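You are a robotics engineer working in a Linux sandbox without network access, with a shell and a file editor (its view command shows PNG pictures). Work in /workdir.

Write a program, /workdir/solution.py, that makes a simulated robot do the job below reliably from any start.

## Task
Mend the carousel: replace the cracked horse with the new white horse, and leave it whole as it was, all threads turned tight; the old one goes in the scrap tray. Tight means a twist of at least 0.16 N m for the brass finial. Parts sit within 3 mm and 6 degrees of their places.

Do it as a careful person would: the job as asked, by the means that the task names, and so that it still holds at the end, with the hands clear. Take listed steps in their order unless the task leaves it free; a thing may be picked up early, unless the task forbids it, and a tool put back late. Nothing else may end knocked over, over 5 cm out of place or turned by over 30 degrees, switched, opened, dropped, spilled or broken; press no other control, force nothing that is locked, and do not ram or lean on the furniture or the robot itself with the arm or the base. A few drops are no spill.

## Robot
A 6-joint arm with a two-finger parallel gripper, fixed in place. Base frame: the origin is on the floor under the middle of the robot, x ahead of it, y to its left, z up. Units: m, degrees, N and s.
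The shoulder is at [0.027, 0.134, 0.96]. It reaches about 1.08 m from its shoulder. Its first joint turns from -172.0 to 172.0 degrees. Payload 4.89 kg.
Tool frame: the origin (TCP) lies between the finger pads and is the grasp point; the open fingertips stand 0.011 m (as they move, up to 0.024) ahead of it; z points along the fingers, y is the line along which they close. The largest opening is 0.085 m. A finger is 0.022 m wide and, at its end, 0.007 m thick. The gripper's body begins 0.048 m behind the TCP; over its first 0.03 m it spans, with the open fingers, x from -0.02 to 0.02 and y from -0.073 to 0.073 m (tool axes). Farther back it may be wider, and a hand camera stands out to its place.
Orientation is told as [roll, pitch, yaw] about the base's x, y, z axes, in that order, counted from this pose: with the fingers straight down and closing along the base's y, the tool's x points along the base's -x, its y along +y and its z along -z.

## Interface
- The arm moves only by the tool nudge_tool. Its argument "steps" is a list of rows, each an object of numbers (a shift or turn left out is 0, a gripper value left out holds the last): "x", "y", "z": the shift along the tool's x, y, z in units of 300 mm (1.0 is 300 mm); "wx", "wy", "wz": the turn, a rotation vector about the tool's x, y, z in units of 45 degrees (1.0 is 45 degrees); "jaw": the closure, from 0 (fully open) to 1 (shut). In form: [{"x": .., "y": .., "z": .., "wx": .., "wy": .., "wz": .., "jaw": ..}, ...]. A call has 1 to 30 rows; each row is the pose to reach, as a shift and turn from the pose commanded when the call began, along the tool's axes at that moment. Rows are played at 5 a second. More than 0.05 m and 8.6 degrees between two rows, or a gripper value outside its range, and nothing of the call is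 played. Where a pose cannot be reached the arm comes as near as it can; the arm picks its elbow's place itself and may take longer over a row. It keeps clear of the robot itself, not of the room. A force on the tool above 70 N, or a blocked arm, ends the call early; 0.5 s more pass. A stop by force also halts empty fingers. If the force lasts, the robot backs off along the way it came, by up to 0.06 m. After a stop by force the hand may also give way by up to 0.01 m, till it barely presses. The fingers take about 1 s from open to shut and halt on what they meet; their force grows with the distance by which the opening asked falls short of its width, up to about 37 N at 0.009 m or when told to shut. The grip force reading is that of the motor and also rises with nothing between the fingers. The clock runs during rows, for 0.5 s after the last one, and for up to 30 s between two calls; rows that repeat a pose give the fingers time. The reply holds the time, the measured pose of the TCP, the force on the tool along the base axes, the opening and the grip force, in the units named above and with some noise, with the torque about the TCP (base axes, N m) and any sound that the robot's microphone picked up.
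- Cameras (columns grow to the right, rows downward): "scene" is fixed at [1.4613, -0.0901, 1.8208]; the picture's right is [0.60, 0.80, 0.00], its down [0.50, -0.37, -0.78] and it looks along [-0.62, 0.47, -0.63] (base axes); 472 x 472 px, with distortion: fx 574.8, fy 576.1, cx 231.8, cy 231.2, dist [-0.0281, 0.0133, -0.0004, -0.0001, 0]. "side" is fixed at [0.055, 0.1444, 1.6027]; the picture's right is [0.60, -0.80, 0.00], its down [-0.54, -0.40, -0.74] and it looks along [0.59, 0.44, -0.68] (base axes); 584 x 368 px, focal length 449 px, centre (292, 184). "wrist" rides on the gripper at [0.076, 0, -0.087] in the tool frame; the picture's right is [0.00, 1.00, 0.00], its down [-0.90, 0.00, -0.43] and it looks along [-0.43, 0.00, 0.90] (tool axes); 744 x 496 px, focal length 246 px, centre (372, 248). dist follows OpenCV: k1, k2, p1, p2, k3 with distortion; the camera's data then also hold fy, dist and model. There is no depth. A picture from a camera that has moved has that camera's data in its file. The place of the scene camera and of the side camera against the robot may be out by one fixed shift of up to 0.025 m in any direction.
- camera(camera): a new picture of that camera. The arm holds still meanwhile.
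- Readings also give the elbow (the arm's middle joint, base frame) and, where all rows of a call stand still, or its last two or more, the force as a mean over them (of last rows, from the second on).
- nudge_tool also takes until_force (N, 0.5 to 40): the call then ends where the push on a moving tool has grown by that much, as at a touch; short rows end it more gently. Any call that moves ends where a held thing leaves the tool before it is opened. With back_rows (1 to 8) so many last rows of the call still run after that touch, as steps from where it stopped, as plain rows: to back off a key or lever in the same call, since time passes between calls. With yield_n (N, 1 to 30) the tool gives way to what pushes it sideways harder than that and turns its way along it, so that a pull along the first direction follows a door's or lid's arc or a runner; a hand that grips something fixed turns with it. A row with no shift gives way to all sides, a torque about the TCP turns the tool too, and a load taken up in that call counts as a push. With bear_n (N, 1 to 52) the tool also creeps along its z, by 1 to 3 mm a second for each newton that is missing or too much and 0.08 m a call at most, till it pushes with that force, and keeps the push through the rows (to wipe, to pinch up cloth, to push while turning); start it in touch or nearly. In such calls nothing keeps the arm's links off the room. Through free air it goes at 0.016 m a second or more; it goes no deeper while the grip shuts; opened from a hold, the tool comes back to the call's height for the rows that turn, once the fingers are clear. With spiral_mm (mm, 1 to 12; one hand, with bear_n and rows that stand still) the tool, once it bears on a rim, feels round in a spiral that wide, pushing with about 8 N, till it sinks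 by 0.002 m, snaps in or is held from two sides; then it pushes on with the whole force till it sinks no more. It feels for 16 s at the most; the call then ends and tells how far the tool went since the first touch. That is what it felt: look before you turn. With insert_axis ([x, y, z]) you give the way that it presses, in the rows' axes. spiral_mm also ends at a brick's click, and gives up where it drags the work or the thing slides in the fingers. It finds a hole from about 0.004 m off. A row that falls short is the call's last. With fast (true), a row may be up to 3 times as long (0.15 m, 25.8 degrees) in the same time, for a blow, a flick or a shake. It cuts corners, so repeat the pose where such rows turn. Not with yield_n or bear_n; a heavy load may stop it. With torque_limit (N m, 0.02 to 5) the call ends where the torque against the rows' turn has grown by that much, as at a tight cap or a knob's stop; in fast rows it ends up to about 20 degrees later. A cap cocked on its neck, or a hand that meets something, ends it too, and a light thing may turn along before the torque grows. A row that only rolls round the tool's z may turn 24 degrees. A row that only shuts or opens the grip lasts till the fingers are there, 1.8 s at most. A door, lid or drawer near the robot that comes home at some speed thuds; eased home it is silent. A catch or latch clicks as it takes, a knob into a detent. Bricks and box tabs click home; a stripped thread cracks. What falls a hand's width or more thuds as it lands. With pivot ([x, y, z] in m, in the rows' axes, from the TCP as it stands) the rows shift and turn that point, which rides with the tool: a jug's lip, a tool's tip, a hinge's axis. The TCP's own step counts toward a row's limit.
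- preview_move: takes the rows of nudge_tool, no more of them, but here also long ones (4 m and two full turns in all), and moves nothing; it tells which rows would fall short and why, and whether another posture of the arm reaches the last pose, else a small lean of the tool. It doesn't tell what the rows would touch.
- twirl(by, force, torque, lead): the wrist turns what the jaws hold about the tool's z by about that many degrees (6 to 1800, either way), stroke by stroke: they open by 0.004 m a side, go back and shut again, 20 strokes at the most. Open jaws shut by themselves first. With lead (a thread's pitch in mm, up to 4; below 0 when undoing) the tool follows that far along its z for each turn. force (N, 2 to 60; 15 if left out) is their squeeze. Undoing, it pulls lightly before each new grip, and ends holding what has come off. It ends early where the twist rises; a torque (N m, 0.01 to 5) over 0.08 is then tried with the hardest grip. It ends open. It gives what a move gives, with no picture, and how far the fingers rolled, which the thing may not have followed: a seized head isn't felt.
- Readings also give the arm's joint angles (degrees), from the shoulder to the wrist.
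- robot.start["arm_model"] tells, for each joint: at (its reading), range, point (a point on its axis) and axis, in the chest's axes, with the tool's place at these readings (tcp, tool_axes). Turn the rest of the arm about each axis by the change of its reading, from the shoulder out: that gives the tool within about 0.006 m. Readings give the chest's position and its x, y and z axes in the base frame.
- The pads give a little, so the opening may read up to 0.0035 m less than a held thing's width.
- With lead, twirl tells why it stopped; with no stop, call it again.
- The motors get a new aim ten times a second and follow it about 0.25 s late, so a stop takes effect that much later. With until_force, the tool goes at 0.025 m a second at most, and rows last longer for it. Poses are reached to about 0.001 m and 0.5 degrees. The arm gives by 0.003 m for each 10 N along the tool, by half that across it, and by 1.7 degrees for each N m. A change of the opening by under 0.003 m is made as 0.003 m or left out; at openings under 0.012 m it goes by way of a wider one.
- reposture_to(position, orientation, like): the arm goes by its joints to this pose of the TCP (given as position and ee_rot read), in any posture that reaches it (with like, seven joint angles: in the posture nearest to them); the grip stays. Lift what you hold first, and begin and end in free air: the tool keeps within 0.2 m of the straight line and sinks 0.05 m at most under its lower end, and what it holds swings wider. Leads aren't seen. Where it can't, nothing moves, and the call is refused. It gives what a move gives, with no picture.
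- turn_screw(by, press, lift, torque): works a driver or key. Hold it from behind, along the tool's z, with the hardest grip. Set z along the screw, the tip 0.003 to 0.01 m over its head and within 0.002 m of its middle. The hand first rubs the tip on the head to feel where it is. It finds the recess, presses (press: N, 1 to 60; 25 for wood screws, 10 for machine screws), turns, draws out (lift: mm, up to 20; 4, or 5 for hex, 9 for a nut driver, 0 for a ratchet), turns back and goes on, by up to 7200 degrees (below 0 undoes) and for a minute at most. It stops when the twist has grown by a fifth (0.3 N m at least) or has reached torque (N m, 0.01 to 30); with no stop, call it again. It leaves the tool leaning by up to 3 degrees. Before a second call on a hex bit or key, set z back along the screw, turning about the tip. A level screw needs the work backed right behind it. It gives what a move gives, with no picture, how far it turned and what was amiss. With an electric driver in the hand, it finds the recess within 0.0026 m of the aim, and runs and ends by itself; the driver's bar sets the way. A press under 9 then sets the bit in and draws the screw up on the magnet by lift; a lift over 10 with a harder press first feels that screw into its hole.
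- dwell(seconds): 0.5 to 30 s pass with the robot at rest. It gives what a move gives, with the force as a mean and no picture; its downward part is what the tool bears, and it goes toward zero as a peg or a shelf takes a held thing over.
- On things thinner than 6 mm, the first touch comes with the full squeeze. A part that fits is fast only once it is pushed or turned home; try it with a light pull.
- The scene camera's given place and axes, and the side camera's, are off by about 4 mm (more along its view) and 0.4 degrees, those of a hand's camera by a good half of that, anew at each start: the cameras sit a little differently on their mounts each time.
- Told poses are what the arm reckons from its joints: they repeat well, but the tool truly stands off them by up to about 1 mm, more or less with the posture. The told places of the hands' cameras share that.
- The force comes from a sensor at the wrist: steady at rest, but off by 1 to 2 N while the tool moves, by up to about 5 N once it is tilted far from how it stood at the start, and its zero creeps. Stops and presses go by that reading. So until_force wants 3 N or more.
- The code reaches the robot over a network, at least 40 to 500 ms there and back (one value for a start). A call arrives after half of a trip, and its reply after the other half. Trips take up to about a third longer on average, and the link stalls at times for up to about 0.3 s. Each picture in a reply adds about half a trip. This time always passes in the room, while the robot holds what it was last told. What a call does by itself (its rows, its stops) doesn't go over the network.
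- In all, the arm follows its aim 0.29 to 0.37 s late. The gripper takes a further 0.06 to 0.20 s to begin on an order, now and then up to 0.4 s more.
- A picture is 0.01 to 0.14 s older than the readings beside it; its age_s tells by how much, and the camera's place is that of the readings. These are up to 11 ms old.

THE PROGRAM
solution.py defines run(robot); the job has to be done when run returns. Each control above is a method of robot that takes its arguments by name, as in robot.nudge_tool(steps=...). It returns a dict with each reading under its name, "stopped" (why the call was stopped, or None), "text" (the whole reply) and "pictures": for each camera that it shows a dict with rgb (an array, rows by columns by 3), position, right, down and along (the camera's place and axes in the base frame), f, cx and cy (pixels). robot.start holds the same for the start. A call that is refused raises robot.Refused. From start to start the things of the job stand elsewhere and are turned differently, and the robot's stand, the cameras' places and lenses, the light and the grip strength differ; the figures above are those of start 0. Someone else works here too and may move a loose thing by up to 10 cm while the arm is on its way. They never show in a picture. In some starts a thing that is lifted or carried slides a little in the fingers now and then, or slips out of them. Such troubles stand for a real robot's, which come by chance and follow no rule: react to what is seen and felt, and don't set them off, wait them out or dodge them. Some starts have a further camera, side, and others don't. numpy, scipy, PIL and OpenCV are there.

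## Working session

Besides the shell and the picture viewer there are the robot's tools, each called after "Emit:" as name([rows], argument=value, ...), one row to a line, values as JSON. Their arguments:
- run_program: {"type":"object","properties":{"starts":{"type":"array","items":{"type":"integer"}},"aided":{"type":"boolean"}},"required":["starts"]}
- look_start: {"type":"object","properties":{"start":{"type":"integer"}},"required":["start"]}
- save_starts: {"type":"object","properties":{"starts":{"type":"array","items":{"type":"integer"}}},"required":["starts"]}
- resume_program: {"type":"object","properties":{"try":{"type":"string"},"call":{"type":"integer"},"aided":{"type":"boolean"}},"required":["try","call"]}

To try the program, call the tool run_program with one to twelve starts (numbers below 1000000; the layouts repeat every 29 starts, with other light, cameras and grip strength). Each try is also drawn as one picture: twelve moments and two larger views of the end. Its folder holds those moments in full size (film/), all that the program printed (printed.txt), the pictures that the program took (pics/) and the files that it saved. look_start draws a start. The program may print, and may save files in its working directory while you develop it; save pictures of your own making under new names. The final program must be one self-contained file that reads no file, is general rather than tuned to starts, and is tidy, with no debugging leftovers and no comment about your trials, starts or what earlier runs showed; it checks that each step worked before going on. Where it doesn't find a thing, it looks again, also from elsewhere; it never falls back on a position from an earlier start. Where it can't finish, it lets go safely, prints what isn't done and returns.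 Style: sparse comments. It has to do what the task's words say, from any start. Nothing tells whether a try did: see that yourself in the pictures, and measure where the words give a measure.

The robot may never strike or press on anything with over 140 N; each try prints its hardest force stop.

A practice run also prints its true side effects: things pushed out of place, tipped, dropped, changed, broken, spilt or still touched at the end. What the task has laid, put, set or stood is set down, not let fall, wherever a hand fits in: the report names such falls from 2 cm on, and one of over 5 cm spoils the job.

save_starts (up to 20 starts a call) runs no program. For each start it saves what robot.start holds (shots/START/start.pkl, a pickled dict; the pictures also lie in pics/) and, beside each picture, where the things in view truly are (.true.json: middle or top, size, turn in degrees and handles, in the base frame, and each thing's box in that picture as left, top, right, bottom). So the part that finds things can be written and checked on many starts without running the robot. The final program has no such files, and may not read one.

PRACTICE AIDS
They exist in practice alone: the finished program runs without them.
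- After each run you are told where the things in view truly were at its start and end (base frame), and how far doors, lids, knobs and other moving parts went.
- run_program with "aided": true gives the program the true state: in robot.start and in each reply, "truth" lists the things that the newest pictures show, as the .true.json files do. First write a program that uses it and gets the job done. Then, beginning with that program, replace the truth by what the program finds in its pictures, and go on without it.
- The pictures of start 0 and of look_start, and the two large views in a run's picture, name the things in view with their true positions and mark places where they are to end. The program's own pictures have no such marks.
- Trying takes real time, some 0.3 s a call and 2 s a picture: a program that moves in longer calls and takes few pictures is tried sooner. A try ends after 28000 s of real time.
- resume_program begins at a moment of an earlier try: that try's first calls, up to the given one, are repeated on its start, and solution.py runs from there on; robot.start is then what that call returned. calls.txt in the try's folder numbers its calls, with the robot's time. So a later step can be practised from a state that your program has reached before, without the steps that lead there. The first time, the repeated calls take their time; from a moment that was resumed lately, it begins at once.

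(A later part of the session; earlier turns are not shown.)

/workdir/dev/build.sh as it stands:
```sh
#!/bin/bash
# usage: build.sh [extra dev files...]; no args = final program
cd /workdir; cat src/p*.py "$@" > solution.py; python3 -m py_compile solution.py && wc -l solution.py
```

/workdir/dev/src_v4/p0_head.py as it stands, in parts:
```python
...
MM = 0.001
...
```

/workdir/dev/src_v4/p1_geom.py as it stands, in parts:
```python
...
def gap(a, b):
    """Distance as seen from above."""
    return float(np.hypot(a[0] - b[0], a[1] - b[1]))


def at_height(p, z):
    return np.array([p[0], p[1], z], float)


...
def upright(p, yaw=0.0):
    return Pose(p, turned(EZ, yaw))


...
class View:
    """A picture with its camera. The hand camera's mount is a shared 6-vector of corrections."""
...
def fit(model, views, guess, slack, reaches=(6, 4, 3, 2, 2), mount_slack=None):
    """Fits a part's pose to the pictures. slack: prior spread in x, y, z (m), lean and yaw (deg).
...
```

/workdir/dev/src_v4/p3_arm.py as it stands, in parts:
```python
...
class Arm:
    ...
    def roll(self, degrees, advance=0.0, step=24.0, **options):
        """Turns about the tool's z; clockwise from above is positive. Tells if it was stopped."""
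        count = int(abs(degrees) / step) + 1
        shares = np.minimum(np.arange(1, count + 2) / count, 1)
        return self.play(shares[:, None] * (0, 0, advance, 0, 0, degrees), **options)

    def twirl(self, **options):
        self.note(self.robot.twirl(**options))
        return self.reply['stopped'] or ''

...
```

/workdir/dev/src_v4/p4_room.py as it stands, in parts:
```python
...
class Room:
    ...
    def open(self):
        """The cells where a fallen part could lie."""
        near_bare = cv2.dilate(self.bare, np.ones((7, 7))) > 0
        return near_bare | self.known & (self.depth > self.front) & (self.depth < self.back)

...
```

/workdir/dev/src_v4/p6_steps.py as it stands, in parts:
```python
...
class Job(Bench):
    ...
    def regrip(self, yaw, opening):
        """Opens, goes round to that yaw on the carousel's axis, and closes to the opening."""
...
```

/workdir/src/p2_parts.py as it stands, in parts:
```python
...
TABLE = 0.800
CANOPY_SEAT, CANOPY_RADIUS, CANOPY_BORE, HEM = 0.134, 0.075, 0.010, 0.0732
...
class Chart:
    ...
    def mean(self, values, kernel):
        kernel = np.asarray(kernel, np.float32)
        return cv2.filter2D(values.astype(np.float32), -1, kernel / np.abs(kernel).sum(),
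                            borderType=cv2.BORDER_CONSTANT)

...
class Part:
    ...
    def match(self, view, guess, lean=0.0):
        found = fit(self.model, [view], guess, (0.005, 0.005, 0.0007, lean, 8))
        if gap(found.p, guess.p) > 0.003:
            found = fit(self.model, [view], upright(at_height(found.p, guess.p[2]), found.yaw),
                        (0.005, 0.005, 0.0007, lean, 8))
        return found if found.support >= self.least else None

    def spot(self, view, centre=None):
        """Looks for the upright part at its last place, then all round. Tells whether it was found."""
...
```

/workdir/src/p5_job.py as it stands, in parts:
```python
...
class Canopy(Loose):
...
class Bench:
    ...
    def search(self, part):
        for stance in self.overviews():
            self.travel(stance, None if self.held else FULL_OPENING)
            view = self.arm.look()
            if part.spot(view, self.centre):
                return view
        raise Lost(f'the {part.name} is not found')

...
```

Emit:
run_program(starts=[1996,1997,1998,1999,2000,2001,2002,2003,2004,2005,2006,2007], aided=true)

```text
start 1996: the program ran to its end; ended at 497 s after 286 calls; force stops 0; side effects: none; picture: runs/036_start1996/film.png
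truly, at the start (base frame, m): carousel base middle [0.6, 0.625, 0.899], turned 6.0 degrees; white horse middle [0.797, 0.559, 0.855], turned 28.0 degrees; white horse middle [0.649, 0.631, 0.891], turned 96.0 degrees; white horse middle [0.593, 0.675, 0.891], turned -174.0 degrees; white horse middle [0.55, 0.619, 0.891], turned -84.0 degrees; striped canopy middle [0.6, 0.625, 0.961], turned 6.0 degrees; brass finial middle [0.6, 0.625, 1.004], turned 6.0 degrees; cracked horse middle [0.606, 0.575, 0.891], turned 6.0 degrees; scrap tray top [0.405, 0.615, 0.804], turned 0.0 degrees
truly, at the end (base frame, m): carousel base middle [0.6, 0.626, 0.899], turned 6.0 degrees; white horse middle [0.606, 0.576, 0.891], turned 6.0 degrees; white horse middle [0.649, 0.632, 0.891], turned 96.0 degrees; white horse middle [0.594, 0.675, 0.891], turned -174.0 degrees; white horse middle [0.551, 0.619, 0.891], turned -84.0 degrees; striped canopy middle [0.6, 0.625, 0.961], turned 6.0 degrees; brass finial middle [0.6, 0.626, 1.004], turned 61.0 degrees; cracked horse middle [0.397, 0.621, 0.811], turned -110.0 degrees; scrap tray top [0.405, 0.615, 0.804], turned 0.0 degrees; scrap tray middle [0.405, 0.615, 0.817], turned 0.0 degrees; wooden block middle [0.796, 0.558, 0.808], turned 28.0 degrees; leaflet middle [0.921, 0.761, 0.933], turned 1.0 degrees; top wrapping sideboard drawer middle [0.5, 0.624, 0.63], slid to 0.0 (shut 0.0, open 0.308)
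truly, parts that move: top wrapping sideboard drawer slides from 0 (shut) to 308 (open) mm: 0 at the start, 0 to 0 on the way, 0 at the end; middle wrapping sideboard drawer slides from 0 (shut) to 308 (open) mm: 0 at the start, 0 to 0 on the way, 0 at the end
                                                                                                                                                                                                                                                                                                                                                                                                                                                                                                                                                                                                                                                                                                                                                                                                                                                                                                                                                                                                                                                                                                                                                                                                                                                                                                                                                                                                                                                                                                                                                                                                                                                                                                                                                                                                                                                                                                                                                                                                                                                                                                                                                                                                                          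                                                                                                                                                                                                                                                            .
TIGHT 0.18 [(-13, 0.08), (-9, 0.12), (-5, 0.17), (-3, 0.18), (-3, 0.08), (-3, 0.08), (-2, 0.18), (1, 0.23)]

start 1997: the program ran to its end; ended at 556 s after 291 calls; force stops 0; side effects: none; picture: runs/036_start1997/film.png
truly, at the start (base frame, m): carousel base middle [0.516, 0.598, 0.899], turned 42.0 degrees; white horse middle [0.703, 0.55, 0.855], turned -8.0 degrees; white horse middle [0.553, 0.632, 0.891], turned 132.0 degrees; white horse middle [0.482, 0.635, 0.891], turned -138.0 degrees; white horse middle [0.48, 0.564, 0.891], turned -48.0 degrees; striped canopy middle [0.516, 0.598, 0.961], turned 42.0 degrees; brass finial middle [0.516, 0.598, 1.004], turned 42.0 degrees; cracked horse middle [0.55, 0.562, 0.891], turned 42.0 degrees; scrap tray top [0.305, 0.565, 0.804], turned 0.0 degrees
truly, at the end (base frame, m): carousel base middle [0.516, 0.598, 0.899], turned 42.0 degrees; white horse middle [0.55, 0.561, 0.891], turned 41.0 degrees; white horse middle [0.553, 0.632, 0.891], turned 132.0 degrees; white horse middle [0.482, 0.635, 0.891], turned -138.0 degrees; white horse middle [0.48, 0.564, 0.891], turned -48.0 degrees; striped canopy middle [0.517, 0.598, 0.961], turned 42.0 degrees; brass finial middle [0.516, 0.598, 1.004], turned 112.0 degrees; cracked horse middle [0.3, 0.558, 0.811], turned -35.0 degrees; scrap tray top [0.305, 0.565, 0.804], turned 0.0 degrees; wooden block middle [0.702, 0.551, 0.808], turned -8.0 degrees; scrap tray middle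 [0.305, 0.565, 0.817], turned 0.0 degrees; leaflet middle [0.861, 0.718, 0.933], turned -3.0 degrees; top wrapping sideboard drawer middle [0.4, 0.574, 0.63], slid to 0.0 (shut 0.0, open 0.308)
truly, parts that move: top wrapping sideboard drawer slides from 0 (shut) to 308 (open) mm: 0 at the start, 0 to 0 on the way, 0 at the end; middle wrapping sideboard drawer slides from 0 (shut) to 308 (open) mm: 0 at the start, 0 to 0 on the way, 0 at the end
                                                                                                                                                                                                                                                                                                                                                                                                                                                                                                                                                                                                                                                                                                                                                                                                                                                                                                                                                                                                                                                                                                                                                                                                                                                                                                                                                                                                                                                                                                                                                                                                                                                                                                                                                                                                                                                                                                                                                                                                                       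                                                                                                                                                                                                                                                                                                                                                                                                                                                                                                  .
TIGHT 0.19 [(-14, 0.07), (-10, 0.07), (-6, 0.14), (-2, 0.17), (2, 0.21)]

start 1998: the program ran to its end; ended at 493 s after 277 calls; force stops 0; side effects: none; picture: runs/036_start1998/film.png
truly, at the start (base frame, m): carousel base middle [0.469, 0.673, 0.899], turned 0.0 degrees; white horse middle [0.68, 0.614, 0.855], turned 14.0 degrees; white horse middle [0.519, 0.673, 0.891], turned 90.0 degrees; white horse middle [0.468, 0.723, 0.891], turned 180.0 degrees; white horse middle [0.419, 0.672, 0.891], turned -90.0 degrees; striped canopy middle [0.469, 0.673, 0.961], turned 0.0 degrees; brass finial middle [0.469, 0.673, 1.004], turned 0.0 degrees; cracked horse middle [0.469, 0.623, 0.891], turned 0.0 degrees; scrap tray top [0.255, 0.665, 0.804], turned 0.0 degrees
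truly, at the end (base frame, m): carousel base middle [0.468, 0.673, 0.899], turned 0.0 degrees; white horse middle [0.469, 0.622, 0.891], turned 0.0 degrees; white horse middle [0.518, 0.673, 0.891], turned 90.0 degrees; white horse middle [0.468, 0.723, 0.891], turned 180.0 degrees; white horse middle [0.418, 0.672, 0.891], turned -90.0 degrees; striped canopy middle [0.468, 0.672, 0.961], turned 0.0 degrees; brass finial middle [0.468, 0.673, 1.004], turned 64.0 degrees; cracked horse middle [0.25, 0.658, 0.811], turned -58.0 degrees; scrap tray top [0.255, 0.665, 0.804], turned 0.0 degrees; scrap tray middle [0.255, 0.665, 0.817], turned 0.0 degrees; wooden block middle [0.679, 0.614, 0.808], turned 14.0 degrees; leaflet middle [0.793, 0.82, 0.933], turned -1.0 degrees; top wrapping sideboard drawer middle [0.35, 0.674, 0.63], slid to 0.0 (shut 0.0, open 0.308)
truly, parts that move: top wrapping sideboard drawer slides from 0 (shut) to 308 (open) mm: 0 at the start, 0 to 0 on the way, 0 at the end; middle wrapping sideboard drawer slides from 0 (shut) to 308 (open) mm: 0 at the start, 0 to 0 on the way, 0 at the end
                                                                                                                                                                                                                                                                                                                                                                                                                                                                                                                                                                                                                                                                                                                                                                                                                                                                                                                                                                                                                                                                                                                                                                                                                                                                                                          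                                                                                                                                                                                                                                                                                                                                                                                                                                                                                                                                                                                                                                                                                                                                                                                                                                                                                                                                                                                                                                                                                                                                                                                                  .
TIGHT 0.33 [(-20, 0.08), (-16, 0.12), (-12, 0.14), (-8, 0.2), (-5, 0.28), (-2, 0.31)]

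start 1999: the program ran to its end; ended at 497 s after 286 calls; force stops 0; side effects: none; picture: runs/036_start1999/film.png
truly, at the start (base frame, m): carousel base middle [0.464, 0.634, 0.899], turned 19.0 degrees; white horse middle [0.651, 0.534, 0.855], turned -2.0 degrees; white horse middle [0.511, 0.651, 0.891], turned 109.0 degrees; white horse middle [0.447, 0.681, 0.891], turned -161.0 degrees; white horse middle [0.417, 0.616, 0.891], turned -71.0 degrees; striped canopy middle [0.464, 0.634, 0.961], turned 19.0 degrees; brass finial middle [0.464, 0.634, 1.004], turned 19.0 degrees; cracked horse middle [0.481, 0.587, 0.891], turned 19.0 degrees; scrap tray top [0.255, 0.615, 0.804], turned 0.0 degrees
truly, at the end (base frame, m): carousel base middle [0.464, 0.634, 0.899], turned 19.0 degrees; white horse middle [0.482, 0.587, 0.891], turned 18.0 degrees; white horse middle [0.511, 0.651, 0.891], turned 109.0 degrees; white horse middle [0.447, 0.681, 0.891], turned -161.0 degrees; white horse middle [0.417, 0.617, 0.891], turned -71.0 degrees; striped canopy middle [0.465, 0.635, 0.961], turned 19.0 degrees; brass finial middle [0.464, 0.634, 1.004], turned 91.0 degrees; cracked horse middle [0.252, 0.605, 0.811], turned -22.0 degrees; scrap tray top [0.255, 0.615, 0.804], turned 0.0 degrees; scrap tray middle [0.255, 0.615, 0.817], turned 0.0 degrees; wooden block middle [0.65, 0.534, 0.808], turned -2.0 degrees; leaflet middle [0.791, 0.771, 0.933], turned 0.0 degrees; top wrapping sideboard drawer middle [0.35, 0.624, 0.63], slid to 0.0 (shut 0.0, open 0.308)
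truly, parts that move: top wrapping sideboard drawer slides from 0 (shut) to 308 (open) mm: 0 at the start, 0 to 0 on the way, 0 at the end
                                                                                                                                                                                                                                                                                                                                                                                                                                                                                                                                                                                                                                                                                                                                                                                                                                                                                                                                                                                                                                                                                                                                                                                                                                                                                                                                                                                                                                                                                                                                                                                                                                                                                                                                                                                                                                                                                                                                                                                                                                                                                                                                                                                                                                                                                                                                                   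                                                                                                                                             .
TIGHT 0.32 [(-23, 0.06), (-19, 0.11), (-15, 0.13), (-11, 0.2), (-7, 0.2), (-4, 0.26), (-2, 0.33)]

start 2000: the program ran to its end; ended at 478 s after 261 calls; force stops 0; side effects: none; picture: runs/036_start2000/film.png
truly, at the start (base frame, m): carousel base middle [0.538, 0.506, 0.899], turned 2.0 degrees; white horse middle [0.712, 0.447, 0.855], turned 19.0 degrees; white horse middle [0.588, 0.509, 0.891], turned 92.0 degrees; white horse middle [0.488, 0.502, 0.891], turned -88.0 degrees; striped canopy middle [0.538, 0.506, 0.961], turned 2.0 degrees; brass finial middle [0.538, 0.506, 1.004], turned 2.0 degrees; cracked horse middle [0.541, 0.456, 0.891], turned 2.0 degrees; scrap tray top [0.355, 0.515, 0.804], turned 0.0 degrees
truly, at the end (base frame, m): carousel base middle [0.538, 0.506, 0.899], turned 2.0 degrees; white horse middle [0.541, 0.456, 0.891], turned 2.0 degrees; white horse middle [0.588, 0.508, 0.891], turned 92.0 degrees; striped canopy middle [0.539, 0.505, 0.961], turned 2.0 degrees; brass finial middle [0.538, 0.506, 1.004], turned 51.0 degrees; cracked horse middle [0.352, 0.506, 0.811], turned -15.0 degrees; scrap tray top [0.355, 0.515, 0.804], turned 0.0 degrees; wooden block middle [0.711, 0.447, 0.808], turned 19.0 degrees; scrap tray middle [0.355, 0.515, 0.817], turned 0.0 degrees; leaflet middle [0.865, 0.645, 0.933], turned 0.0 degrees; top wrapping sideboard drawer middle [0.45, 0.524, 0.63], slid to 0.0 (shut 0.0, open 0.308)
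truly, parts that move: top wrapping sideboard drawer slides from 0 (shut) to 308 (open) mm: 0 at the start, 0 to 0 on the way, 0 at the end; middle wrapping sideboard drawer slides from 0 (shut) to 308 (open) mm: 0 at the start, 0 to 0 on the way, 0 at the end
                                                                                                                                                                                                                                                                                                                                                                                                                                                                                                                                                                                                                                                                                                                                                                                                                                                                                                                                                                                                                                                                                                                                                                                                                                                                                                                                                                                                                                                                                                                                                                                                                                                                                                                                                                                                                                                                                                                                                                                                                                                                                                                                                                                                                          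                                                                                                                                                                                                                                                                                                 .
TIGHT 0.21 [(-14, 0.07), (-11, 0.11), (-8, 0.12), (-4, 0.2), (0, 0.2)]

start 2001: the program ran to its end; ended at 466 s after 274 calls; force stops 0; side effects: none; picture: runs/036_start2001/film.png
truly, at the start (base frame, m): carousel base middle [0.573, 0.685, 0.899], turned -23.0 degrees; white horse middle [0.722, 0.509, 0.855], turned -32.0 degrees; white horse middle [0.619, 0.666, 0.891], turned 67.0 degrees; white horse middle [0.592, 0.731, 0.891], turned 157.0 degrees; white horse middle [0.526, 0.704, 0.891], turned -113.0 degrees; striped canopy middle [0.573, 0.685, 0.961], turned -23.0 degrees; brass finial middle [0.573, 0.685, 1.004], turned -23.0 degrees; cracked horse middle [0.554, 0.639, 0.891], turned -23.0 degrees; scrap tray top [0.355, 0.565, 0.804], turned 0.0 degrees; tissue box middle [0.099, 0.629, 0.836], turned 18.0 degrees; scrap tray middle [0.355, 0.565, 0.817], turned 0.0 degrees
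truly, at the end (base frame, m): carousel base middle [0.573, 0.685, 0.899], turned -23.0 degrees; white horse middle [0.554, 0.639, 0.891], turned -24.0 degrees; white horse middle [0.619, 0.666, 0.891], turned 67.0 degrees; white horse middle [0.592, 0.731, 0.891], turned 157.0 degrees; striped canopy middle [0.573, 0.685, 0.961], turned -22.0 degrees; brass finial middle [0.573, 0.685, 1.004], turned 25.0 degrees; cracked horse middle [0.353, 0.558, 0.811], turned -23.0 degrees; scrap tray top [0.355, 0.565, 0.804], turned 0.0 degrees; wooden block middle [0.722, 0.51, 0.808], turned -32.0 degrees; scrap tray middle [0.355, 0.565, 0.817], turned 0.0 degrees; leaflet middle [0.922, 0.73, 0.933], turned 1.0 degrees; top wrapping sideboard drawer middle [0.45, 0.574, 0.63], slid to 0.0 (shut 0.0, open 0.308)
truly, parts that move: top wrapping sideboard drawer slides from 0 (shut) to 308 (open) mm: 0 at the start, 0 to 0 on the way, 0 at the end; middle wrapping sideboard drawer slides from 0 (shut) to 308 (open) mm: 0 at the start, 0 to 0 on the way, 0 at the end
                                                                                                                                                                                                                                                                                                                                                                                                                                                                                                                                                                                                                                                                                                                                                                                                                                                                                                                                                                                                                                                                                                                                                                                                                                                                                                                                                                    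                                                                                                                                                                                                                                                                                                                                                                                                                                                                                                                                                                                                                                                                                                                                                                                                                                                                                                                                                                                                                                                                                                                                                     .
TIGHT 0.23 [(-15, 0.06), (-11, 0.08), (-7, 0.15), (-3, 0.18), (1, 0.26)]

start 2002: the program ran to its end; ended at 494 s after 263 calls; force stops 0; side effects: none; picture: runs/036_start2002/film.png
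truly, at the start (base frame, m): carousel base middle [0.474, 0.638, 0.899], turned 10.0 degrees; white horse middle [0.664, 0.503, 0.855], turned 13.0 degrees; white horse middle [0.523, 0.647, 0.891], turned 100.0 degrees; white horse middle [0.465, 0.687, 0.891], turned -170.0 degrees; white horse middle [0.425, 0.629, 0.891], turned -80.0 degrees; striped canopy middle [0.474, 0.638, 0.961], turned 10.0 degrees; brass finial middle [0.474, 0.638, 1.004], turned 10.0 degrees; cracked horse middle [0.483, 0.589, 0.891], turned 10.0 degrees; scrap tray top [0.255, 0.565, 0.804], turned 0.0 degrees
truly, at the end (base frame, m): carousel base middle [0.474, 0.637, 0.899], turned 9.0 degrees; white horse middle [0.484, 0.588, 0.891], turned 9.0 degrees; white horse middle [0.523, 0.647, 0.891], turned 99.0 degrees; white horse middle [0.465, 0.686, 0.891], turned -171.0 degrees; white horse middle [0.425, 0.628, 0.891], turned -81.0 degrees; striped canopy middle [0.475, 0.637, 0.961], turned 9.0 degrees; brass finial middle [0.474, 0.637, 1.004], turned 45.0 degrees; cracked horse middle [0.257, 0.558, 0.811], turned 12.0 degrees; scrap tray top [0.255, 0.565, 0.804], turned 0.0 degrees; scrap tray middle [0.255, 0.565, 0.817], turned 0.0 degrees; wooden block middle [0.663, 0.503, 0.808], turned 13.0 degrees; leaflet middle [0.796, 0.735, 0.933], turned 0.0 degrees; top wrapping sideboard drawer middle [0.35, 0.574, 0.63], slid to 0.0 (shut 0.0, open 0.308)
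truly, parts that move: top wrapping sideboard drawer slides from 0 (shut) to 308 (open) mm: 0 at the start, 0 to 0 on the way, 0 at the end; middle wrapping sideboard drawer slides from 0 (shut) to 308 (open) mm: 0 at the start, 0 to 0 on the way, 0 at the end
                                                                                                                                                                                                                                                                                                                                                                                                                                                                                                                                                                                                                                                                                                                                                                                                                                                                                                                                                                                                                                                                                                                                                                                                                                                                                                                                                                                                                                                                                                                                                                                                                                                                                                                                                                                                                                                                                                                                                                                                                                                                                                                                                                                                                          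                                                                                                                                                                                                                                                                                    .
TIGHT 0.32 [(-16, 0.06), (-12, 0.1), (-9, 0.16), (-6, 0.2), (-3, 0.26), (-1, 0.32)]

start 2003: the program ran to its end; ended at 864 s after 386 calls; force stops 0; side effects: none; picture: runs/036_start2003/film.png
truly, at the start (base frame, m): carousel base middle [0.567, 0.539, 0.899], turned 7.0 degrees; white horse middle [0.73, 0.474, 0.855], turned 33.0 degrees; white horse middle [0.616, 0.546, 0.891], turned 97.0 degrees; white horse middle [0.56, 0.589, 0.891], turned -173.0 degrees; white horse middle [0.517, 0.532, 0.891], turned -83.0 degrees; striped canopy middle [0.567, 0.539, 0.961], turned 7.0 degrees; brass finial middle [0.567, 0.539, 1.004], turned 7.0 degrees; cracked horse middle [0.574, 0.49, 0.891], turned 7.0 degrees; scrap tray top [0.355, 0.515, 0.804], turned 0.0 degrees
truly, at the end (base frame, m): carousel base middle [0.567, 0.54, 0.899], turned 6.0 degrees; white horse middle [0.574, 0.49, 0.891], turned 6.0 degrees; white horse middle [0.617, 0.547, 0.891], turned 96.0 degrees; white horse middle [0.56, 0.589, 0.891], turned -174.0 degrees; white horse middle [0.517, 0.533, 0.891], turned -84.0 degrees; striped canopy middle [0.568, 0.54, 0.961], turned 6.0 degrees; brass finial middle [0.567, 0.54, 1.004], turned 167.0 degrees; cracked horse middle [0.351, 0.504, 0.811], turned -34.0 degrees; scrap tray top [0.355, 0.512, 0.804], turned -1.0 degrees; wooden block middle [0.729, 0.473, 0.808], turned 33.0 degrees; scrap tray middle [0.355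, 0.512, 0.817], turned -1.0 degrees; leaflet middle [0.902, 0.669, 0.933], turned 5.0 degrees; top wrapping sideboard drawer middle [0.45, 0.524, 0.63], slid to 0.0 (shut 0.0, open 0.308)
truly, parts that move: top wrapping sideboard drawer slides from 0 (shut) to 308 (open) mm: 0 at the start, 0 to 0 on the way, 0 at the end; middle wrapping sideboard drawer slides from 0 (shut) to 308 (open) mm: 0 at the start, 0 to 0 on the way, 0 at the end; right wrapping sideboard door turns from 0 (shut) to 108 (open) degrees: 0 at the start, 0 to 0 on the way, 0 at the end
                                                                                                                                                                                                                                                                                                                                                                                                                                                                                                                                                                                                                                                                                                                                                                                                                                                                                                                                                                                                                                                                                                                                                                                                                                                                                                                                                                                                                                                                                                                                                                                                                                                                                                                                                                                                                                                                                                   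                                                                                                                                                                                                                                                                                                                                                                                                                                                                                                                                                                                                                      .
TIGHT 0.19 [(-15, 0.06), (-12, 0.09), (-7, 0.14), (-3, 0.17), (0, 0.18)]

start 2004: the program ran to its end; ended at 477 s after 263 calls; force stops 0; side effects: none; picture: runs/036_start2004/film.png
truly, at the start (base frame, m): carousel base middle [0.535, 0.654, 0.899], turned -1.0 degrees; white horse middle [0.747, 0.613, 0.855], turned -30.0 degrees; white horse middle [0.585, 0.654, 0.891], turned 89.0 degrees; white horse middle [0.535, 0.704, 0.891], turned 179.0 degrees; white horse middle [0.485, 0.654, 0.891], turned -91.0 degrees; striped canopy middle [0.535, 0.654, 0.961], turned -1.0 degrees; brass finial middle [0.535, 0.654, 1.004], turned -1.0 degrees; cracked horse middle [0.535, 0.604, 0.891], turned -1.0 degrees; scrap tray top [0.305, 0.665, 0.804], turned 0.0 degrees
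truly, at the end (base frame, m): carousel base middle [0.536, 0.653, 0.899], turned -1.0 degrees; white horse middle [0.537, 0.603, 0.891], turned 0.0 degrees; white horse middle [0.586, 0.654, 0.891], turned 89.0 degrees; white horse middle [0.536, 0.703, 0.891], turned 179.0 degrees; striped canopy middle [0.536, 0.653, 0.961], turned -1.0 degrees; brass finial middle [0.536, 0.653, 1.004], turned 31.0 degrees; cracked horse middle [0.298, 0.668, 0.811], turned -121.0 degrees; scrap tray top [0.305, 0.665, 0.804], turned 0.0 degrees; wooden block middle [0.746, 0.614, 0.808], turned -30.0 degrees; scrap tray middle [0.305, 0.665, 0.817], turned 0.0 degrees; leaflet middle [0.857, 0.808, 0.933], turned 1.0 degrees; top wrapping sideboard drawer middle [0.4, 0.674, 0.63], slid to 0.0 (shut 0.0, open 0.308)
truly, parts that move: top wrapping sideboard drawer slides from 0 (shut) to 308 (open) mm: 0 at the start, 0 to 0 on the way, 0 at the end; middle wrapping sideboard drawer slides from 0 (shut) to 308 (open) mm: 0 at the start, 0 to 0 on the way, 0 at the end
                                                                                                                                                                                                                                                                                                                                                                                                                                                                                                                                                                                                                                                                                                                                                                                                                                                                                                                                                                                                                                                                                                                                                                                                                                                                                                                                                                      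                                                                                                                                                                                                                                                                                                                                                                                                                                                                                                                                                                                                                                                                                                                                                                                                                                                                                                                                                                                                                                                                                                                         .
TIGHT 0.34 [(-23, 0.06), (-20, 0.09), (-16, 0.12), (-12, 0.17), (-9, 0.2), (-6, 0.25), (-4, 0.33)]

start 2005: the program ran to its end; ended at 442 s after 263 calls; force stops 0; side effects: none; picture: runs/036_start2005/film.png
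truly, at the start (base frame, m): carousel base middle [0.56, 0.641, 0.899], turned -15.0 degrees; white horse middle [0.738, 0.576, 0.855], turned -24.0 degrees; white horse middle [0.609, 0.629, 0.891], turned 75.0 degrees; white horse middle [0.512, 0.653, 0.891], turned -105.0 degrees; striped canopy middle [0.56, 0.641, 0.961], turned -15.0 degrees; brass finial middle [0.56, 0.641, 1.004], turned -15.0 degrees; cracked horse middle [0.549, 0.592, 0.891], turned -15.0 degrees; scrap tray top [0.355, 0.615, 0.804], turned 0.0 degrees
truly, at the end (base frame, m): carousel base middle [0.56, 0.642, 0.899], turned -15.0 degrees; white horse middle [0.549, 0.593, 0.891], turned -15.0 degrees; white horse middle [0.609, 0.63, 0.891], turned 75.0 degrees; white horse middle [0.512, 0.654, 0.891], turned -105.0 degrees; striped canopy middle [0.56, 0.642, 0.961], turned -15.0 degrees; brass finial middle [0.56, 0.642, 1.004], turned 51.0 degrees; cracked horse middle [0.349, 0.61, 0.811], turned -54.0 degrees; scrap tray top [0.355, 0.614, 0.804], turned 0.0 degrees; wooden block middle [0.738, 0.576, 0.808], turned -24.0 degrees; scrap tray middle [0.355, 0.614, 0.817], turned 0.0 degrees; leaflet middle [0.909, 0.763, 0.933], turned -2.0 degrees; top wrapping sideboard drawer middle [0.45, 0.624, 0.63], slid to 0.0 (shut 0.0, open 0.308)
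truly, parts that move: top wrapping sideboard drawer slides from 0 (shut) to 308 (open) mm: 0 at the start, 0 to 0 on the way, 0 at the end; middle wrapping sideboard drawer slides from 0 (shut) to 308 (open) mm: 0 at the start, 0 to 0 on the way, 0 at the end
                                                                                                                                                                                                                                                                                                                                                                                                                                                                                                                                                                                                                                                                                                                                                                                                                                                                                                                                                                                                                                                                                                                                                                                                                                                                                                                                                                                                                                                                                                                                                                                                                                                                                                                                                                                                                                                                                                                                                                                                                                                                                                                                                                                                                          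                                                                                                                                                                                                                                            .
TIGHT 0.26 [(-30, 0.04), (-26, 0.04), (-22, 0.04), (-18, 0.05), (-14, 0.07), (-10, 0.12), (-6, 0.17), (-2, 0.22), (2, 0.3)]

start 2006: the program ran to its end; ended at 477 s after 273 calls; force stops 0; side effects: none; picture: runs/036_start2006/film.png
truly, at the start (base frame, m): carousel base middle [0.47, 0.58, 0.899], turned 9.0 degrees; white horse middle [0.62, 0.541, 0.855], turned -11.0 degrees; white horse middle [0.519, 0.588, 0.891], turned 99.0 degrees; white horse middle [0.461, 0.629, 0.891], turned -171.0 degrees; white horse middle [0.421, 0.571, 0.891], turned -81.0 degrees; striped canopy middle [0.47, 0.58, 0.961], turned 9.0 degrees; brass finial middle [0.47, 0.58, 1.004], turned 9.0 degrees; cracked horse middle [0.479, 0.53, 0.891], turned 9.0 degrees; scrap tray top [0.255, 0.565, 0.804], turned 0.0 degrees; scrap tray middle [0.255, 0.565, 0.817], turned 0.0 degrees
truly, at the end (base frame, m): carousel base middle [0.47, 0.58, 0.899], turned 9.0 degrees; white horse middle [0.479, 0.531, 0.891], turned 10.0 degrees; white horse middle [0.519, 0.588, 0.891], turned 99.0 degrees; white horse middle [0.461, 0.629, 0.891], turned -171.0 degrees; striped canopy middle [0.47, 0.58, 0.961], turned 9.0 degrees; brass finial middle [0.47, 0.58, 1.004], turned 82.0 degrees; cracked horse middle [0.252, 0.558, 0.811], turned -31.0 degrees; scrap tray top [0.255, 0.565, 0.804], turned 0.0 degrees; wooden block middle [0.619, 0.542, 0.808], turned -11.0 degrees; scrap tray middle [0.255, 0.565,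 0.817], turned 0.0 degrees; leaflet middle [0.798, 0.716, 0.933], turned -4.0 degrees; top wrapping sideboard drawer middle [0.35, 0.574, 0.63], slid to 0.0 (shut 0.0, open 0.308)
truly, parts that move: top wrapping sideboard drawer slides from 0 (shut) to 308 (open) mm: 0 at the start, 0 to 0 on the way, 0 at the end; middle wrapping sideboard drawer slides from 0 (shut) to 308 (open) mm: 0 at the start, 0 to 0 on the way, 0 at the end
                                                                                                                                                                                                                                                                                                                                                                                                                                                                                                                                                                                                                                                                                                                                                                                                                                                                                                                                                                                                                                                                                                                                                                                                                                                                                                                                                                                                                                                                                                                                                                                                                                                                                                                                                                                                                                                                                                                                                                                                                                     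                                                                                                                                                                                                                                                                                                                                                                                                                                                                         .
TIGHT 0.24 [(-16, 0.07), (-13, 0.1), (-9, 0.15), (-5, 0.18), (-1, 0.23), (2, 0.26)]

start 2007: the program ran to its end; ended at 509 s after 260 calls; force stops 0; side effects: none; picture: runs/036_start2007/film.png
truly, at the start (base frame, m): carousel base middle [0.56, 0.669, 0.899], turned 21.0 degrees; white horse middle [0.628, 0.486, 0.855], turned 3.0 degrees; white horse middle [0.606, 0.688, 0.891], turned 111.0 degrees; white horse middle [0.541, 0.715, 0.891], turned -159.0 degrees; white horse middle [0.514, 0.65, 0.891], turned -69.0 degrees; striped canopy middle [0.56, 0.669, 0.961], turned 21.0 degrees; brass finial middle [0.56, 0.669, 1.004], turned 21.0 degrees; cracked horse middle [0.579, 0.622, 0.891], turned 21.0 degrees; scrap tray top [0.355, 0.565, 0.804], turned 0.0 degrees
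truly, at the end (base frame, m): carousel base middle [0.561, 0.668, 0.899], turned 21.0 degrees; white horse middle [0.58, 0.622, 0.891], turned 20.0 degrees; white horse middle [0.607, 0.687, 0.891], turned 111.0 degrees; white horse middle [0.542, 0.715, 0.891], turned -159.0 degrees; white horse middle [0.514, 0.649, 0.891], turned -69.0 degrees; striped canopy middle [0.561, 0.668, 0.961], turned 21.0 degrees; brass finial middle [0.561, 0.668, 1.004], turned 55.0 degrees; cracked horse middle [0.35, 0.558, 0.811], turned -39.0 degrees; scrap tray top [0.354, 0.564, 0.804], turned 0.0 degrees; wooden block middle [0.627, 0.486, 0.808], turned 3.0 degrees; scrap tray middle [0.354, 0.564, 0.817], turned 0.0 degrees; leaflet middle [0.894, 0.724, 0.933], turned 3.0 degrees; top wrapping sideboard drawer middle [0.45, 0.574, 0.63], slid to 0.0 (shut 0.0, open 0.308)
truly, parts that move: top wrapping sideboard drawer slides from 0 (shut) to 308 (open) mm: 0 at the start, 0 to 0 on the way, 0 at the end; middle wrapping sideboard drawer slides from 0 (shut) to 308 (open) mm: 0 at the start, 0 to 0 on the way, 0 at the end
                                                                                                                                                                                                                                                                                                                                                                                                                                                                                                                                                                                                                                                                                                                                                                                                                                                                                                                                                                                                                                                                                                                                                                                                                                                                                                       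                                                                                                                                                                                                                                                                                                                                                                                                                                                                                                                                                                                                                                                                                                                                                                                                                                                                                                                                                                                                                                                                                                                                                                                                                   .
TIGHT 0.23 [(-16, 0.04), (-11, 0.08), (-8, 0.1), (-4, 0.17), (0, 0.23)]
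```

```bash
cd /workdir && grep -h "twirl" runs/0[23]*_start*/printed.txt | grep -o "fingers rolled: [-0-9.]*" | awk '{print int($3/10)*10}' | sort -n | uniq -c | tr '\n' ';'; echo; python3 dev/st.py 036 14 | grep -v "^[0-9]*: \(see\|lay\)" | head -60; sed -n 12,26p runs/032_start1000/calls.txt | tr '\n' ';'; cat > dev/probe_tight.py <<'E'


def run(robot):
    def yaw():
        t = robot.camera(camera='scene').get('truth') or []
        return [x.get('yaw') for n in ('brass finial', 'carousel base') for x in t if x['name'] == n]
    print(yaw())
    for tq in (0.3, 0.4, 0.5, 0.7):
        r = robot.twirl(by=90, torque=tq, lead=1.0)
        print(tq, yaw(), r['stopped'], [l for l in r['text'].split('\n') if 'sound' in l or 'rolled' in l or 'crack' in l.replace('cracked', '')])
E
dev/build.sh dev/probe_tight.py
```

```text
     62 0;     18 10;      2 20;      3 180;
== 036_start1996
325: The carousel is mended.
== 036_start1997
347: The carousel is mended.
== 036_start1998
332: The carousel is mended.
== 036_start1999
241: Could not screw the finial tight: stopped in row 6: the held thing left the tool.
338: The carousel is mended.
== 036_start2000
310: The carousel is mended.
== 036_start2001
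19: Could not find the parts: the carousel has been moved.
333: The carousel is mended.
== 036_start2002
306: The carousel is mended.
== 036_start2003
89: Could not take the finial off: stopped in row 15: the held thing left the tool.
...
459: The carousel is mended.
== 036_start2004
315: The carousel is mended.
== 036_start2005
308: The carousel is mended.
== 036_start2006
321: The carousel is mended.
== 036_start2007
309: The carousel is mended.
12 27.7 s camera;13 29.1 s nudge_tool;14 30.4 s nudge_tool;15 31.7 s nudge_tool;16 34.2 s nudge_tool;17 35.9 s nudge_tool;18 39.0 s nudge_tool;19 40.2 s nudge_tool;20 43.3 s nudge_tool;21 43.6 s camera;22 45.4 s nudge_tool;23 48.5 s nudge_tool;24 49.8 s nudge_tool;25 52.9 s nudge_tool;26 53.1 s camera;1943 solution.py
```

Emit:
resume_program(try="032_start1000", call=239, aided=true)

```text
start 1000: the program ran to its end; ended at 537 s after 9 calls; force stops 0; side effects: none; picture: runs/037_start1000/film.png
truly, at the start (base frame, m): carousel base middle [0.517, 0.594, 0.899], turned 4.0 degrees; white horse middle [0.749, 0.622, 0.855], turned -5.0 degrees; white horse middle [0.567, 0.598, 0.891], turned 94.0 degrees; white horse middle [0.512, 0.644, 0.891], turned -176.0 degrees; white horse middle [0.467, 0.59, 0.891], turned -86.0 degrees; striped canopy middle [0.517, 0.594, 0.961], turned 4.0 degrees; brass finial middle [0.517, 0.594, 1.004], turned 4.0 degrees; cracked horse middle [0.521, 0.544, 0.891], turned 4.0 degrees; scrap tray top [0.305, 0.615, 0.804], turned 0.0 degrees; scrap tray middle [0.305, 0.615, 0.817], turned 0.0 degrees
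truly, at the end (base frame, m): carousel base middle [0.517, 0.594, 0.899], turned 4.0 degrees; white horse middle [0.521, 0.544, 0.891], turned 4.0 degrees; white horse middle [0.567, 0.598, 0.891], turned 94.0 degrees; white horse middle [0.513, 0.644, 0.891], turned -176.0 degrees; white horse middle [0.467, 0.59, 0.891], turned -86.0 degrees; striped canopy middle [0.517, 0.594, 0.961], turned 4.0 degrees; brass finial middle [0.517, 0.594, 1.004], turned 62.0 degrees; cracked horse middle [0.3, 0.608, 0.811], turned -36.0 degrees; scrap tray top [0.305, 0.615, 0.804], turned 0.0 degrees; scrap tray middle [0.305, 0.615, 0.817], turned 0.0 degrees; wooden block middle [0.749, 0.622, 0.808], turned -5.0 degrees; leaflet middle [0.842, 0.775, 0.933], turned 0.0 degrees; top wrapping sideboard drawer middle [0.4, 0.624, 0.63], slid to 0.0 (shut 0.0, open 0.308)
truly, parts that move: top wrapping sideboard drawer slides from 0 (shut) to 308 (open) mm: 0 at the start, 0 to 0 on the way, 0 at the end
[65.0, 4.0]
0.3 [64.0, 4.0] the twist at the wrist rose to the torque asked for ['fingers rolled: 0.0']
0.4 [63.0, 4.0] None ['fingers rolled: 90.0']
0.5 [62.0, 4.0] None ['fingers rolled: 90.0']
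0.7 [62.0, 4.0] None ['fingers rolled: 90.0']
```

```bash
cd /workdir && grep -l "fingers rolled: 18[0-9]" runs/0[23]*_start*/printed.txt | while read f; do echo $f; grep -B7 -A2 "fingers rolled: 18[0-9]" $f | grep -v "^LOOK\|^MATCH" | cut -c1-230; done | head -40; grep "SPOT\|MOUNT\|Could" runs/036_start2001/printed.txt | head -14 | cut -c1-200; python3 dev/st.py 036_start2003 30
```

```text
runs/025_start48/printed.txt
  #226 463.5 screw_on.roll [0.6249, 0.591, 1.0159] [-0.2, -0.6, 0.5] F[3.1, -0.7, -2.2] T0.00 w0.0245 g10 q6 36 stopped in row 24: the torque grew by the amount asked 
  #227 465.4 screw_on.regrip.jaws [0.6246, 0.5912, 1.0163] [-0.2, -0.8, 0.5] F[0.47, -0.3, -1.04] T0.01 w0.0339 g0 q6 37  
  #228 467.3 screw_on.regrip.roll [0.6238, 0.5914, 1.0165] [-0.3, 0.2, 90.3] F[1.2, -1.0, -0.6] T-0.01 w0.0343 g1 q6 -53  
  #229 468.6 screw_on.regrip.settle.go [0.6217, 0.5924, 1.0162] [-0.4, -0.2, 90.2] F[5.2, -1.5, 1.7] T0.02 w0.0353 g3 q6 -53  
  #230 469.8 screw_on.regrip.settle.go [0.6209, 0.5924, 1.0156] [-0.4, -0.2, 90.2] F[5.3, -0.3, 2.1] T0.02 w0.0353 g4 q6 -53  
  #231 471.1 screw_on.regrip.settle.go [0.6205, 0.5929, 1.0151] [0.2, 0.0, 89.8] F[6.0, -0.2, 1.8] T0.03 w0.0353 g4 q6 -53  
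  #232 472.6 screw_on.regrip.jaws [0.6207, 0.593, 1.0157] [-0.1, -0.1, 89.9] F[6.07, -0.62, 2.04] T0.03 w0.0248 g34 q6 -53  
  #233 482.6 screw_on.twirl [0.6232, 0.586, 1.0139] [-1.2, 0.1, -89.9] F[-1.18, -0.22, -1.46] T0.00 w0.0374 g0 q6 126  ['fingers rolled: 180.0', 'strokes: 2']
  #234 507.3 screw_on.twirl [0.624, 0.5912, 1.0141] [-0.8, 0.3, -89.9] F[-1.44, -0.41, -1.13] T0.00 w0.0374 g0 q6 127  ['fingers rolled: 180.0', 'strokes: 3']
  #235 532.1 screw_on.twirl [0.6239, 0.5908, 1.0138] [-0.5, 0.6, -89.8] F[-1.19, -0.31, -0.74] T0.00 w0.0374 g0 q6 126  ['fingers rolled: 180.0', 'strokes: 3']
Could not screw the finial tight: the finial does not get tight.
  #236 534.8 recover.feel [0.6239, 0.5908, 1.0138] [-0.5, 0.6, -89.8] F[-1.06, -0.12, -0.64] T0.00 w0.0374 g0 q6 126  
SPOT canopy v00 [569.  681.  933.6] yaw 6.4 lean 0.0 sup 0.87  TRUE [0.573, 0.685, 0.961] yaw -23.0 tilt 0 z [0.934, 0.989]
SPOT canopy v01 [571.1 678.2 933.8] yaw 6.2 lean 0.0 sup 0.59  TRUE [0.573, 0.685, 0.961] yaw -23.0 tilt 0 z [0.934, 0.989]
SPOT canopy v02 [577.  685.2 933.9] yaw 6.4 lean 0.0 sup 0.71  TRUE [0.573, 0.685, 0.961] yaw -23.0 tilt 0 z [0.934, 0.989]
SPOT canopy v03 [577.2 685.4 933.7] yaw 6.4 lean 0.0 sup 0.70  TRUE [0.573, 0.685, 0.961] yaw -23.0 tilt 0 z [0.934, 0.989]
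SPOT canopy v04 [570.8 682.2 933.4] yaw 6.3 lean 0.0 sup 0.66  TRUE [0.573, 0.685, 0.961] yaw -23.0 tilt 0 z [0.934, 0.989]
SPOT canopy v05 [570.5 689.  933.9] yaw 6.4 lean 0.0 sup 0.71  TRUE [0.573, 0.685, 0.961] yaw -23.0 tilt 0 z [0.934, 0.989]
Could not find the parts: the carousel has been moved.
SPOT canopy v06 [568.8 681.1 933.6] yaw 6.5 lean 0.0 sup 0.88  TRUE [0.573, 0.685, 0.961] yaw -23.0 tilt 0 z [0.934, 0.989]
SPOT canopy v07 [571.2 678.2 933.7] yaw 6.3 lean 0.0 sup 0.59  TRUE [0.573, 0.685, 0.961] yaw -23.0 tilt 0 z [0.934, 0.989]
SPOT canopy v08 [576.9 685.  933.9] yaw 6.4 lean 0.0 sup 0.72  TRUE [0.573, 0.685, 0.961] yaw -23.0 tilt 0 z [0.934, 0.989]
SPOT canopy v09 [577.  685.4 933.8] yaw 6.4 lean 0.0 sup 0.70  TRUE [0.573, 0.685, 0.961] yaw -23.0 tilt 0 z [0.934, 0.989]
SPOT canopy v10 [570.8 682.2 933.4] yaw 6.4 lean 0.0 sup 0.68  TRUE [0.573, 0.685, 0.961] yaw -23.0 tilt 0 z [0.934, 0.989]
SPOT canopy v11 [570.5 688.8 934. ] yaw 6.3 lean 0.0 sup 0.72  TRUE [0.573, 0.685, 0.961] yaw -23.0 tilt 0 z [0.934, 0.989]
SPOT tray v06 [355.7 565.8 799.9] yaw -0.1 lean 0.0 sup 0.83  TRUE [0.355, 0.565, 0.804] yaw 0.0 tilt None z None
== 036_start2003
87: lay finial 382,669,800 l0 c0
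89: Could not take the finial off: stopped in row 15: the held thing left the tool.
104: see finial v18 near 423,641,810: 0.39 441,608,808 l123 c-86 T 440,609,809 l123
111: see finial v21 near 440,616,810: 0.25 438,612,817 l27 c-144 T 440,609,809 l123
118: see finial v24 near 407,686,810: 0.71 440,608,809 l127 c-88 T 440,609,809 l123
126: lay finial 460,658,817 l123 c-130
140: see finial v28 near 457,654,810: 0.73 457,633,809 l130 c169 T 456,633,809 l123
145: lay finial 460,658,817 l123 c-130
159: see finial v32 near 457,654,810: 0.70 454,644,808 l126 c-148 T 454,644,809 l123
164: lay finial 833,441,807 l38 c110
179: see finial v36 near 832,444,810: 0.67 838,437,816 l6 c-142 T 838,438,815 l0
195: lay canopy 472,684,800 l0 c0
224: lay cracked horse 323,463,808 l80 c56
238: see cracked horse v49 near 356,512,810: 0.77 351,505,812 l90 c56 T 351,504,811 l90
255: Could not fit the new horse: stopped in row 7: the held thing left the tool.
268: see new horse v57 near 652,485,810: 0.73 689,518,814 l104 c118 T 689,519,813 l103
273: lay new horse 601,399,804 l80 c30
290: see new horse v62 near 652,430,810: 0.79 643,422,808 l91 c28 T 643,422,807 l90
377: see finial v78 near 839,438,810: 0.68 838,437,816 l3 c-137 T 838,438,815 l0
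459: The carousel is mended.
```

```bash
cd /workdir && cat > /tmp/m.py <<'E'
import glob,re,numpy as np
M=[]
for f in glob.glob('runs/0[23]*_start*/printed.txt'):
    for l in open(f):
        m=re.match(r'MOUNT \[(.*?)\] \[(.*?)\]',l)
        if m: M.append((f.split('_start')[1].split('/')[0],[float(x) for x in (m[1]+' '+m[2]).split()])); break
M=dict(M); A=np.array(list(M.values()))
print(len(A),'mean',A.mean(0).round(2),'sd',A.std(0).round(2),'max',np.abs(A).max(0), M.get('2001'))
G={}
for f in glob.glob('runs/0[23]*_start*/printed.txt'):
    g=[int(m[1]) for l in open(f) if (m:=re.search(r'unscrew.roll.* g(\d+)',l))]
    if g: G[f.split('_start')[1].split('/')[0]]=int(np.median(g))
print(sorted(G.values()))
for f in sorted(glob.glob('runs/036*_start*/printed.txt')):
    t=[float(m[1]) for l in open(f) if (m:=re.search(r'screw_on.regrip.(?:jaws|settle).* T(\S+) w0.03',l))]
    print(np.round([np.mean(t),np.std(t),t[-1]-t[-2]],3),end=' ')
E
python3 /tmp/m.py; ls runs/036_start2001 | head -8 | tr '\n' ' '; cat dev/lib.py | head -40
```

```text
93 mean [ 0.06  0.12  0.26 -0.04  0.02  0.  ] sd [1.29 1.32 2.45 0.16 0.14 0.15] max [3.39 2.99 6.38 0.37 0.38 0.3 ] [-1.44, 2.08, -1.67, 0.37, 0.09, 0.2]
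[28, 28, 29, 29, 29, 29, 29, 30, 30, 30, 30, 30, 31, 31, 31, 31, 31, 31, 32, 32, 32, 32, 32, 32, 32, 32, 33, 33, 33, 33, 33, 33, 33, 33, 33, 33, 33, 34, 34, 34, 34, 34, 34, 34, 35, 35, 35, 35, 35, 35, 35, 36, 36, 36, 36, 36, 36, 36, 36, 36, 36, 37, 37, 37, 37, 37, 38, 38, 38, 38, 39, 39, 39, 39, 39, 39, 39, 39, 39, 40, 40, 41, 41, 41, 42, 42, 42, 43, 43, 44, 44, 44, 45]
[0.02  0.007 0.01 ] [0.029 0.01  0.   ] [0.003 0.008 0.   ] [-0.013  0.008  0.   ] [0.022 0.008 0.   ] [0.005 0.007 0.   ] [-0.029  0.01   0.01 ] [0.001 0.007 0.01 ] [0.01  0.004 0.01 ] [-0.023  0.013  0.04 ] [-0.019  0.009 -0.02 ] [-0.008  0.007 -0.01 ] calls.txt film film.png pics printed.txt solution.py v00.pkl v01.pkl import pickle, glob, json, sys, os
_src = ''.join(open(f).read() for f in sorted(glob.glob('/workdir/src/p*.py')))
exec(compile(_src, 'solution', 'exec'))
from dev.mont import mont
def ld(run, n): return pickle.load(open(f'/workdir/runs/{run}/{n}.pkl', 'rb'))
def view(run, n, mount=None):
    d = ld(run, n); v = View(d['pic'], d['width'], mount, d.get('balance', 1.0)); v.raw = d['pic']['rgb']; v.name = n; v.d = d; return v
def draw(v, model, pose, s=3, size=None, reach=2, flip=True):
    rows = model(pose.inv()(v.eye)); P, tgt, nrm, ok, vis = find_edges(v, rows, pose, reach)
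    uv = v.project(P); miss = np.abs(((tgt - uv) * nrm).sum(1))
    c = (uv.min(0) + uv.max(0)) / 2; h = size / 2 if size else (uv.max(0) - uv.min(0)).max() / 2 + 10
    if not size: s = 240 / h
    M = np.array([[s, 0, -(c[0] - h) * s], [0, s, -(c[1] - h) * s]])
    im = cv2.warpAffine(np.ascontiguousarray(v.raw[..., ::-1]), M, (int(2 * h * s),) * 2, flags=cv2.INTER_CUBIC)
    for p, o, m, vi in zip(uv, ok, miss, vis):
        q = M @ np.r_[p, 1]; cv2.circle(im, (int(q[0] * 8), int(q[1] * 8)), 12, (0, 255, 0) if o and m < 0.9 else (0, 0, 255) if vi else (255, 255, 0), -1, cv2.LINE_AA, 3)
    if flip: im = np.ascontiguousarray(im[::-1, ::-1])
    cv2.putText(im, v.name, (4, 18), 0, 0.6, (0, 255, 255), 2); return im
def ps(p): return '%s yaw %.2f lean %.2f sup %.2f' % (np.round(p.p * 1000, 2), p.yaw, p.lean, getattr(p, 'support', -1))
def views(run, mount=None):
    out = []
    for f in sorted(glob.glob(f'/workdir/runs/{run}/v*.pkl')):
        n = os.path.basename(f)[:-4]; d = ld(run, n); v = view(run, n, d['mount'] if mount is None else mount); out.append(v)
    return out
def tru(v, name):
    return [t for t in v.d['truth'] or [] if t['name'] == name]
```

```bash
cd /workdir && cat > dev/calib_test.py <<'E'
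import sys; sys.path.insert(0,'/workdir')
from dev.lib import *
rng=np.random.default_rng(int(sys.argv[1])); K=float(sys.argv[2])
out={}
for d in sorted(glob.glob('/workdir/runs/036_start*')):
    run=os.path.basename(d); names=[]
    for k in range(14):
        dd=ld(run,'v%02d'%k)
        if dd['who'].startswith('survey') and not dd['mount'].any(): names.append('v%02d'%k)
        else: m0=dd['mount']; bal=dd['balance']; break
    names=names[:6] if '2001' in run else names
    for trial in range(4):
        syn=np.r_[rng.normal(0,K,3)*(1.3,1.3,2.5)*MM,np.radians(rng.normal(0,K*0.16,3))]
        mount=np.zeros(6); V=[]
        for n in names:
            dd=ld(run,n); t=View(dd['pic'],dd['width'],m0,bal); v=View(dd['pic'],dd['width'],mount,bal)
            v.told_axes=Rotation.from_rotvec(-syn[3:]).as_matrix()@t.axes; v.told_eye=t.eye-syn[:3]@v.told_axes; V.append(v)
        c=Canopy('canopy',canopy_model,canopy_guesses,60); tr=np.array(ld(run,names[0])['truth'] and [t for t in ld(run,names[0])['truth'] if t['name']=='striped canopy'][0]['centre'])
        P=[]
        for v in V:
            ok=c.spot(v,at_height(tr,TABLE)) if not c.pose else c.spot(v)
            P.append(c.pose if ok else None)
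        if not all(P): print(run,'NOT FOUND',[p is not None for p in P],np.round(syn[:3]*1000,1)); continue
        res=[]
        for label,guess,reaches in (('old',P[-1].p,(6,4,3,2,2,2)),('mean',np.mean([p.p for p in P],0),(6,4,3,2,2,2)),('wide',np.mean([p.p for p in P],0),(12,9,6,4,3,2,2))):
            mount[:]=0
            p=fit(canopy_model,V,upright(at_height(guess,TABLE+CANOPY_SEAT),P[-1].yaw),(0.005,0.005,0.001,0,3),reaches,np.r_[[0.003]*3,np.radians([0.4]*3)])
            S=[c.match(v,p) for v in V]
            g=max(gap(s.p,p.p) if s else 9 for s in S)*1000
            res.append((np.abs(mount-syn)[:3].max()*1000,g)); out.setdefault(label,[]).append(res[-1])
        if max(r[0] for r in res)>1.2 or max(r[1] for r in res)>1.0: print(run,np.round(syn[:3]*1000,1),'spread %.1f'%(gap(P[0].p,P[-1].p)*1000),np.round(res,1).tolist(),flush=True)
for k,v in out.items(): v=np.array(v); print(k,len(v),'err',np.percentile(v[:,0],[50,90,100]).round(2),'gap',np.percentile(v[:,1],[50,90,100]).round(2))
E
(timeout 550 python3 dev/calib_test.py 0 1.5 > /tmp/c1.txt 2>&1 & timeout 550 python3 dev/calib_test.py 1 2.5 > /tmp/c2.txt 2>&1; wait); tail -15 /tmp/c1.txt; echo; tail -25 /tmp/c2.txt
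```

```text
036_start2005 NOT FOUND [True, False, True, True, True] [-0.  -1.1 -3.3]
old 47 err [0.17 0.41 0.55] gap [0.24 0.33 0.41]
mean 47 err [0.16 0.39 0.55] gap [0.23 0.33 0.4 ]
wide 47 err [0.16 0.39 0.56] gap [0.24 0.34 0.4 ]

036_start1997 [-8.8 -6.1 -1.1] spread 18.3 [[9.4, 9000.0], [3.9, 8.3], [0.1, 0.2]]
036_start1998 NOT FOUND [True, False, True, True, True] [  0.8   2.5 -10.3]
036_start2002 NOT FOUND [True, False, True, True, True] [ -3.8   0.5 -13.4]
036_start2003 NOT FOUND [True, False, True, True, True] [ 1.6  0.5 -5.8]
036_start2004 NOT FOUND [True, False, True, True, True] [ 3.1 -8.8  0.3]
036_start2004 NOT FOUND [True, False, True, True, True] [-2.2 -0.1 -7.9]
036_start2005 NOT FOUND [True, False, True, True, True] [ 1.4  0.8 -8.8]
036_start2007 NOT FOUND [True, False, False, False, True] [ -2.    1.1 -15.4]
old 41 err [0.24 0.51 9.42] gap [2.6e-01 4.0e-01 9.0e+03]
mean 41 err [0.22 0.49 3.87] gap [0.24 0.4  8.26]
wide 41 err [0.22 0.47 0.66] gap [0.26 0.37 0.58]
```

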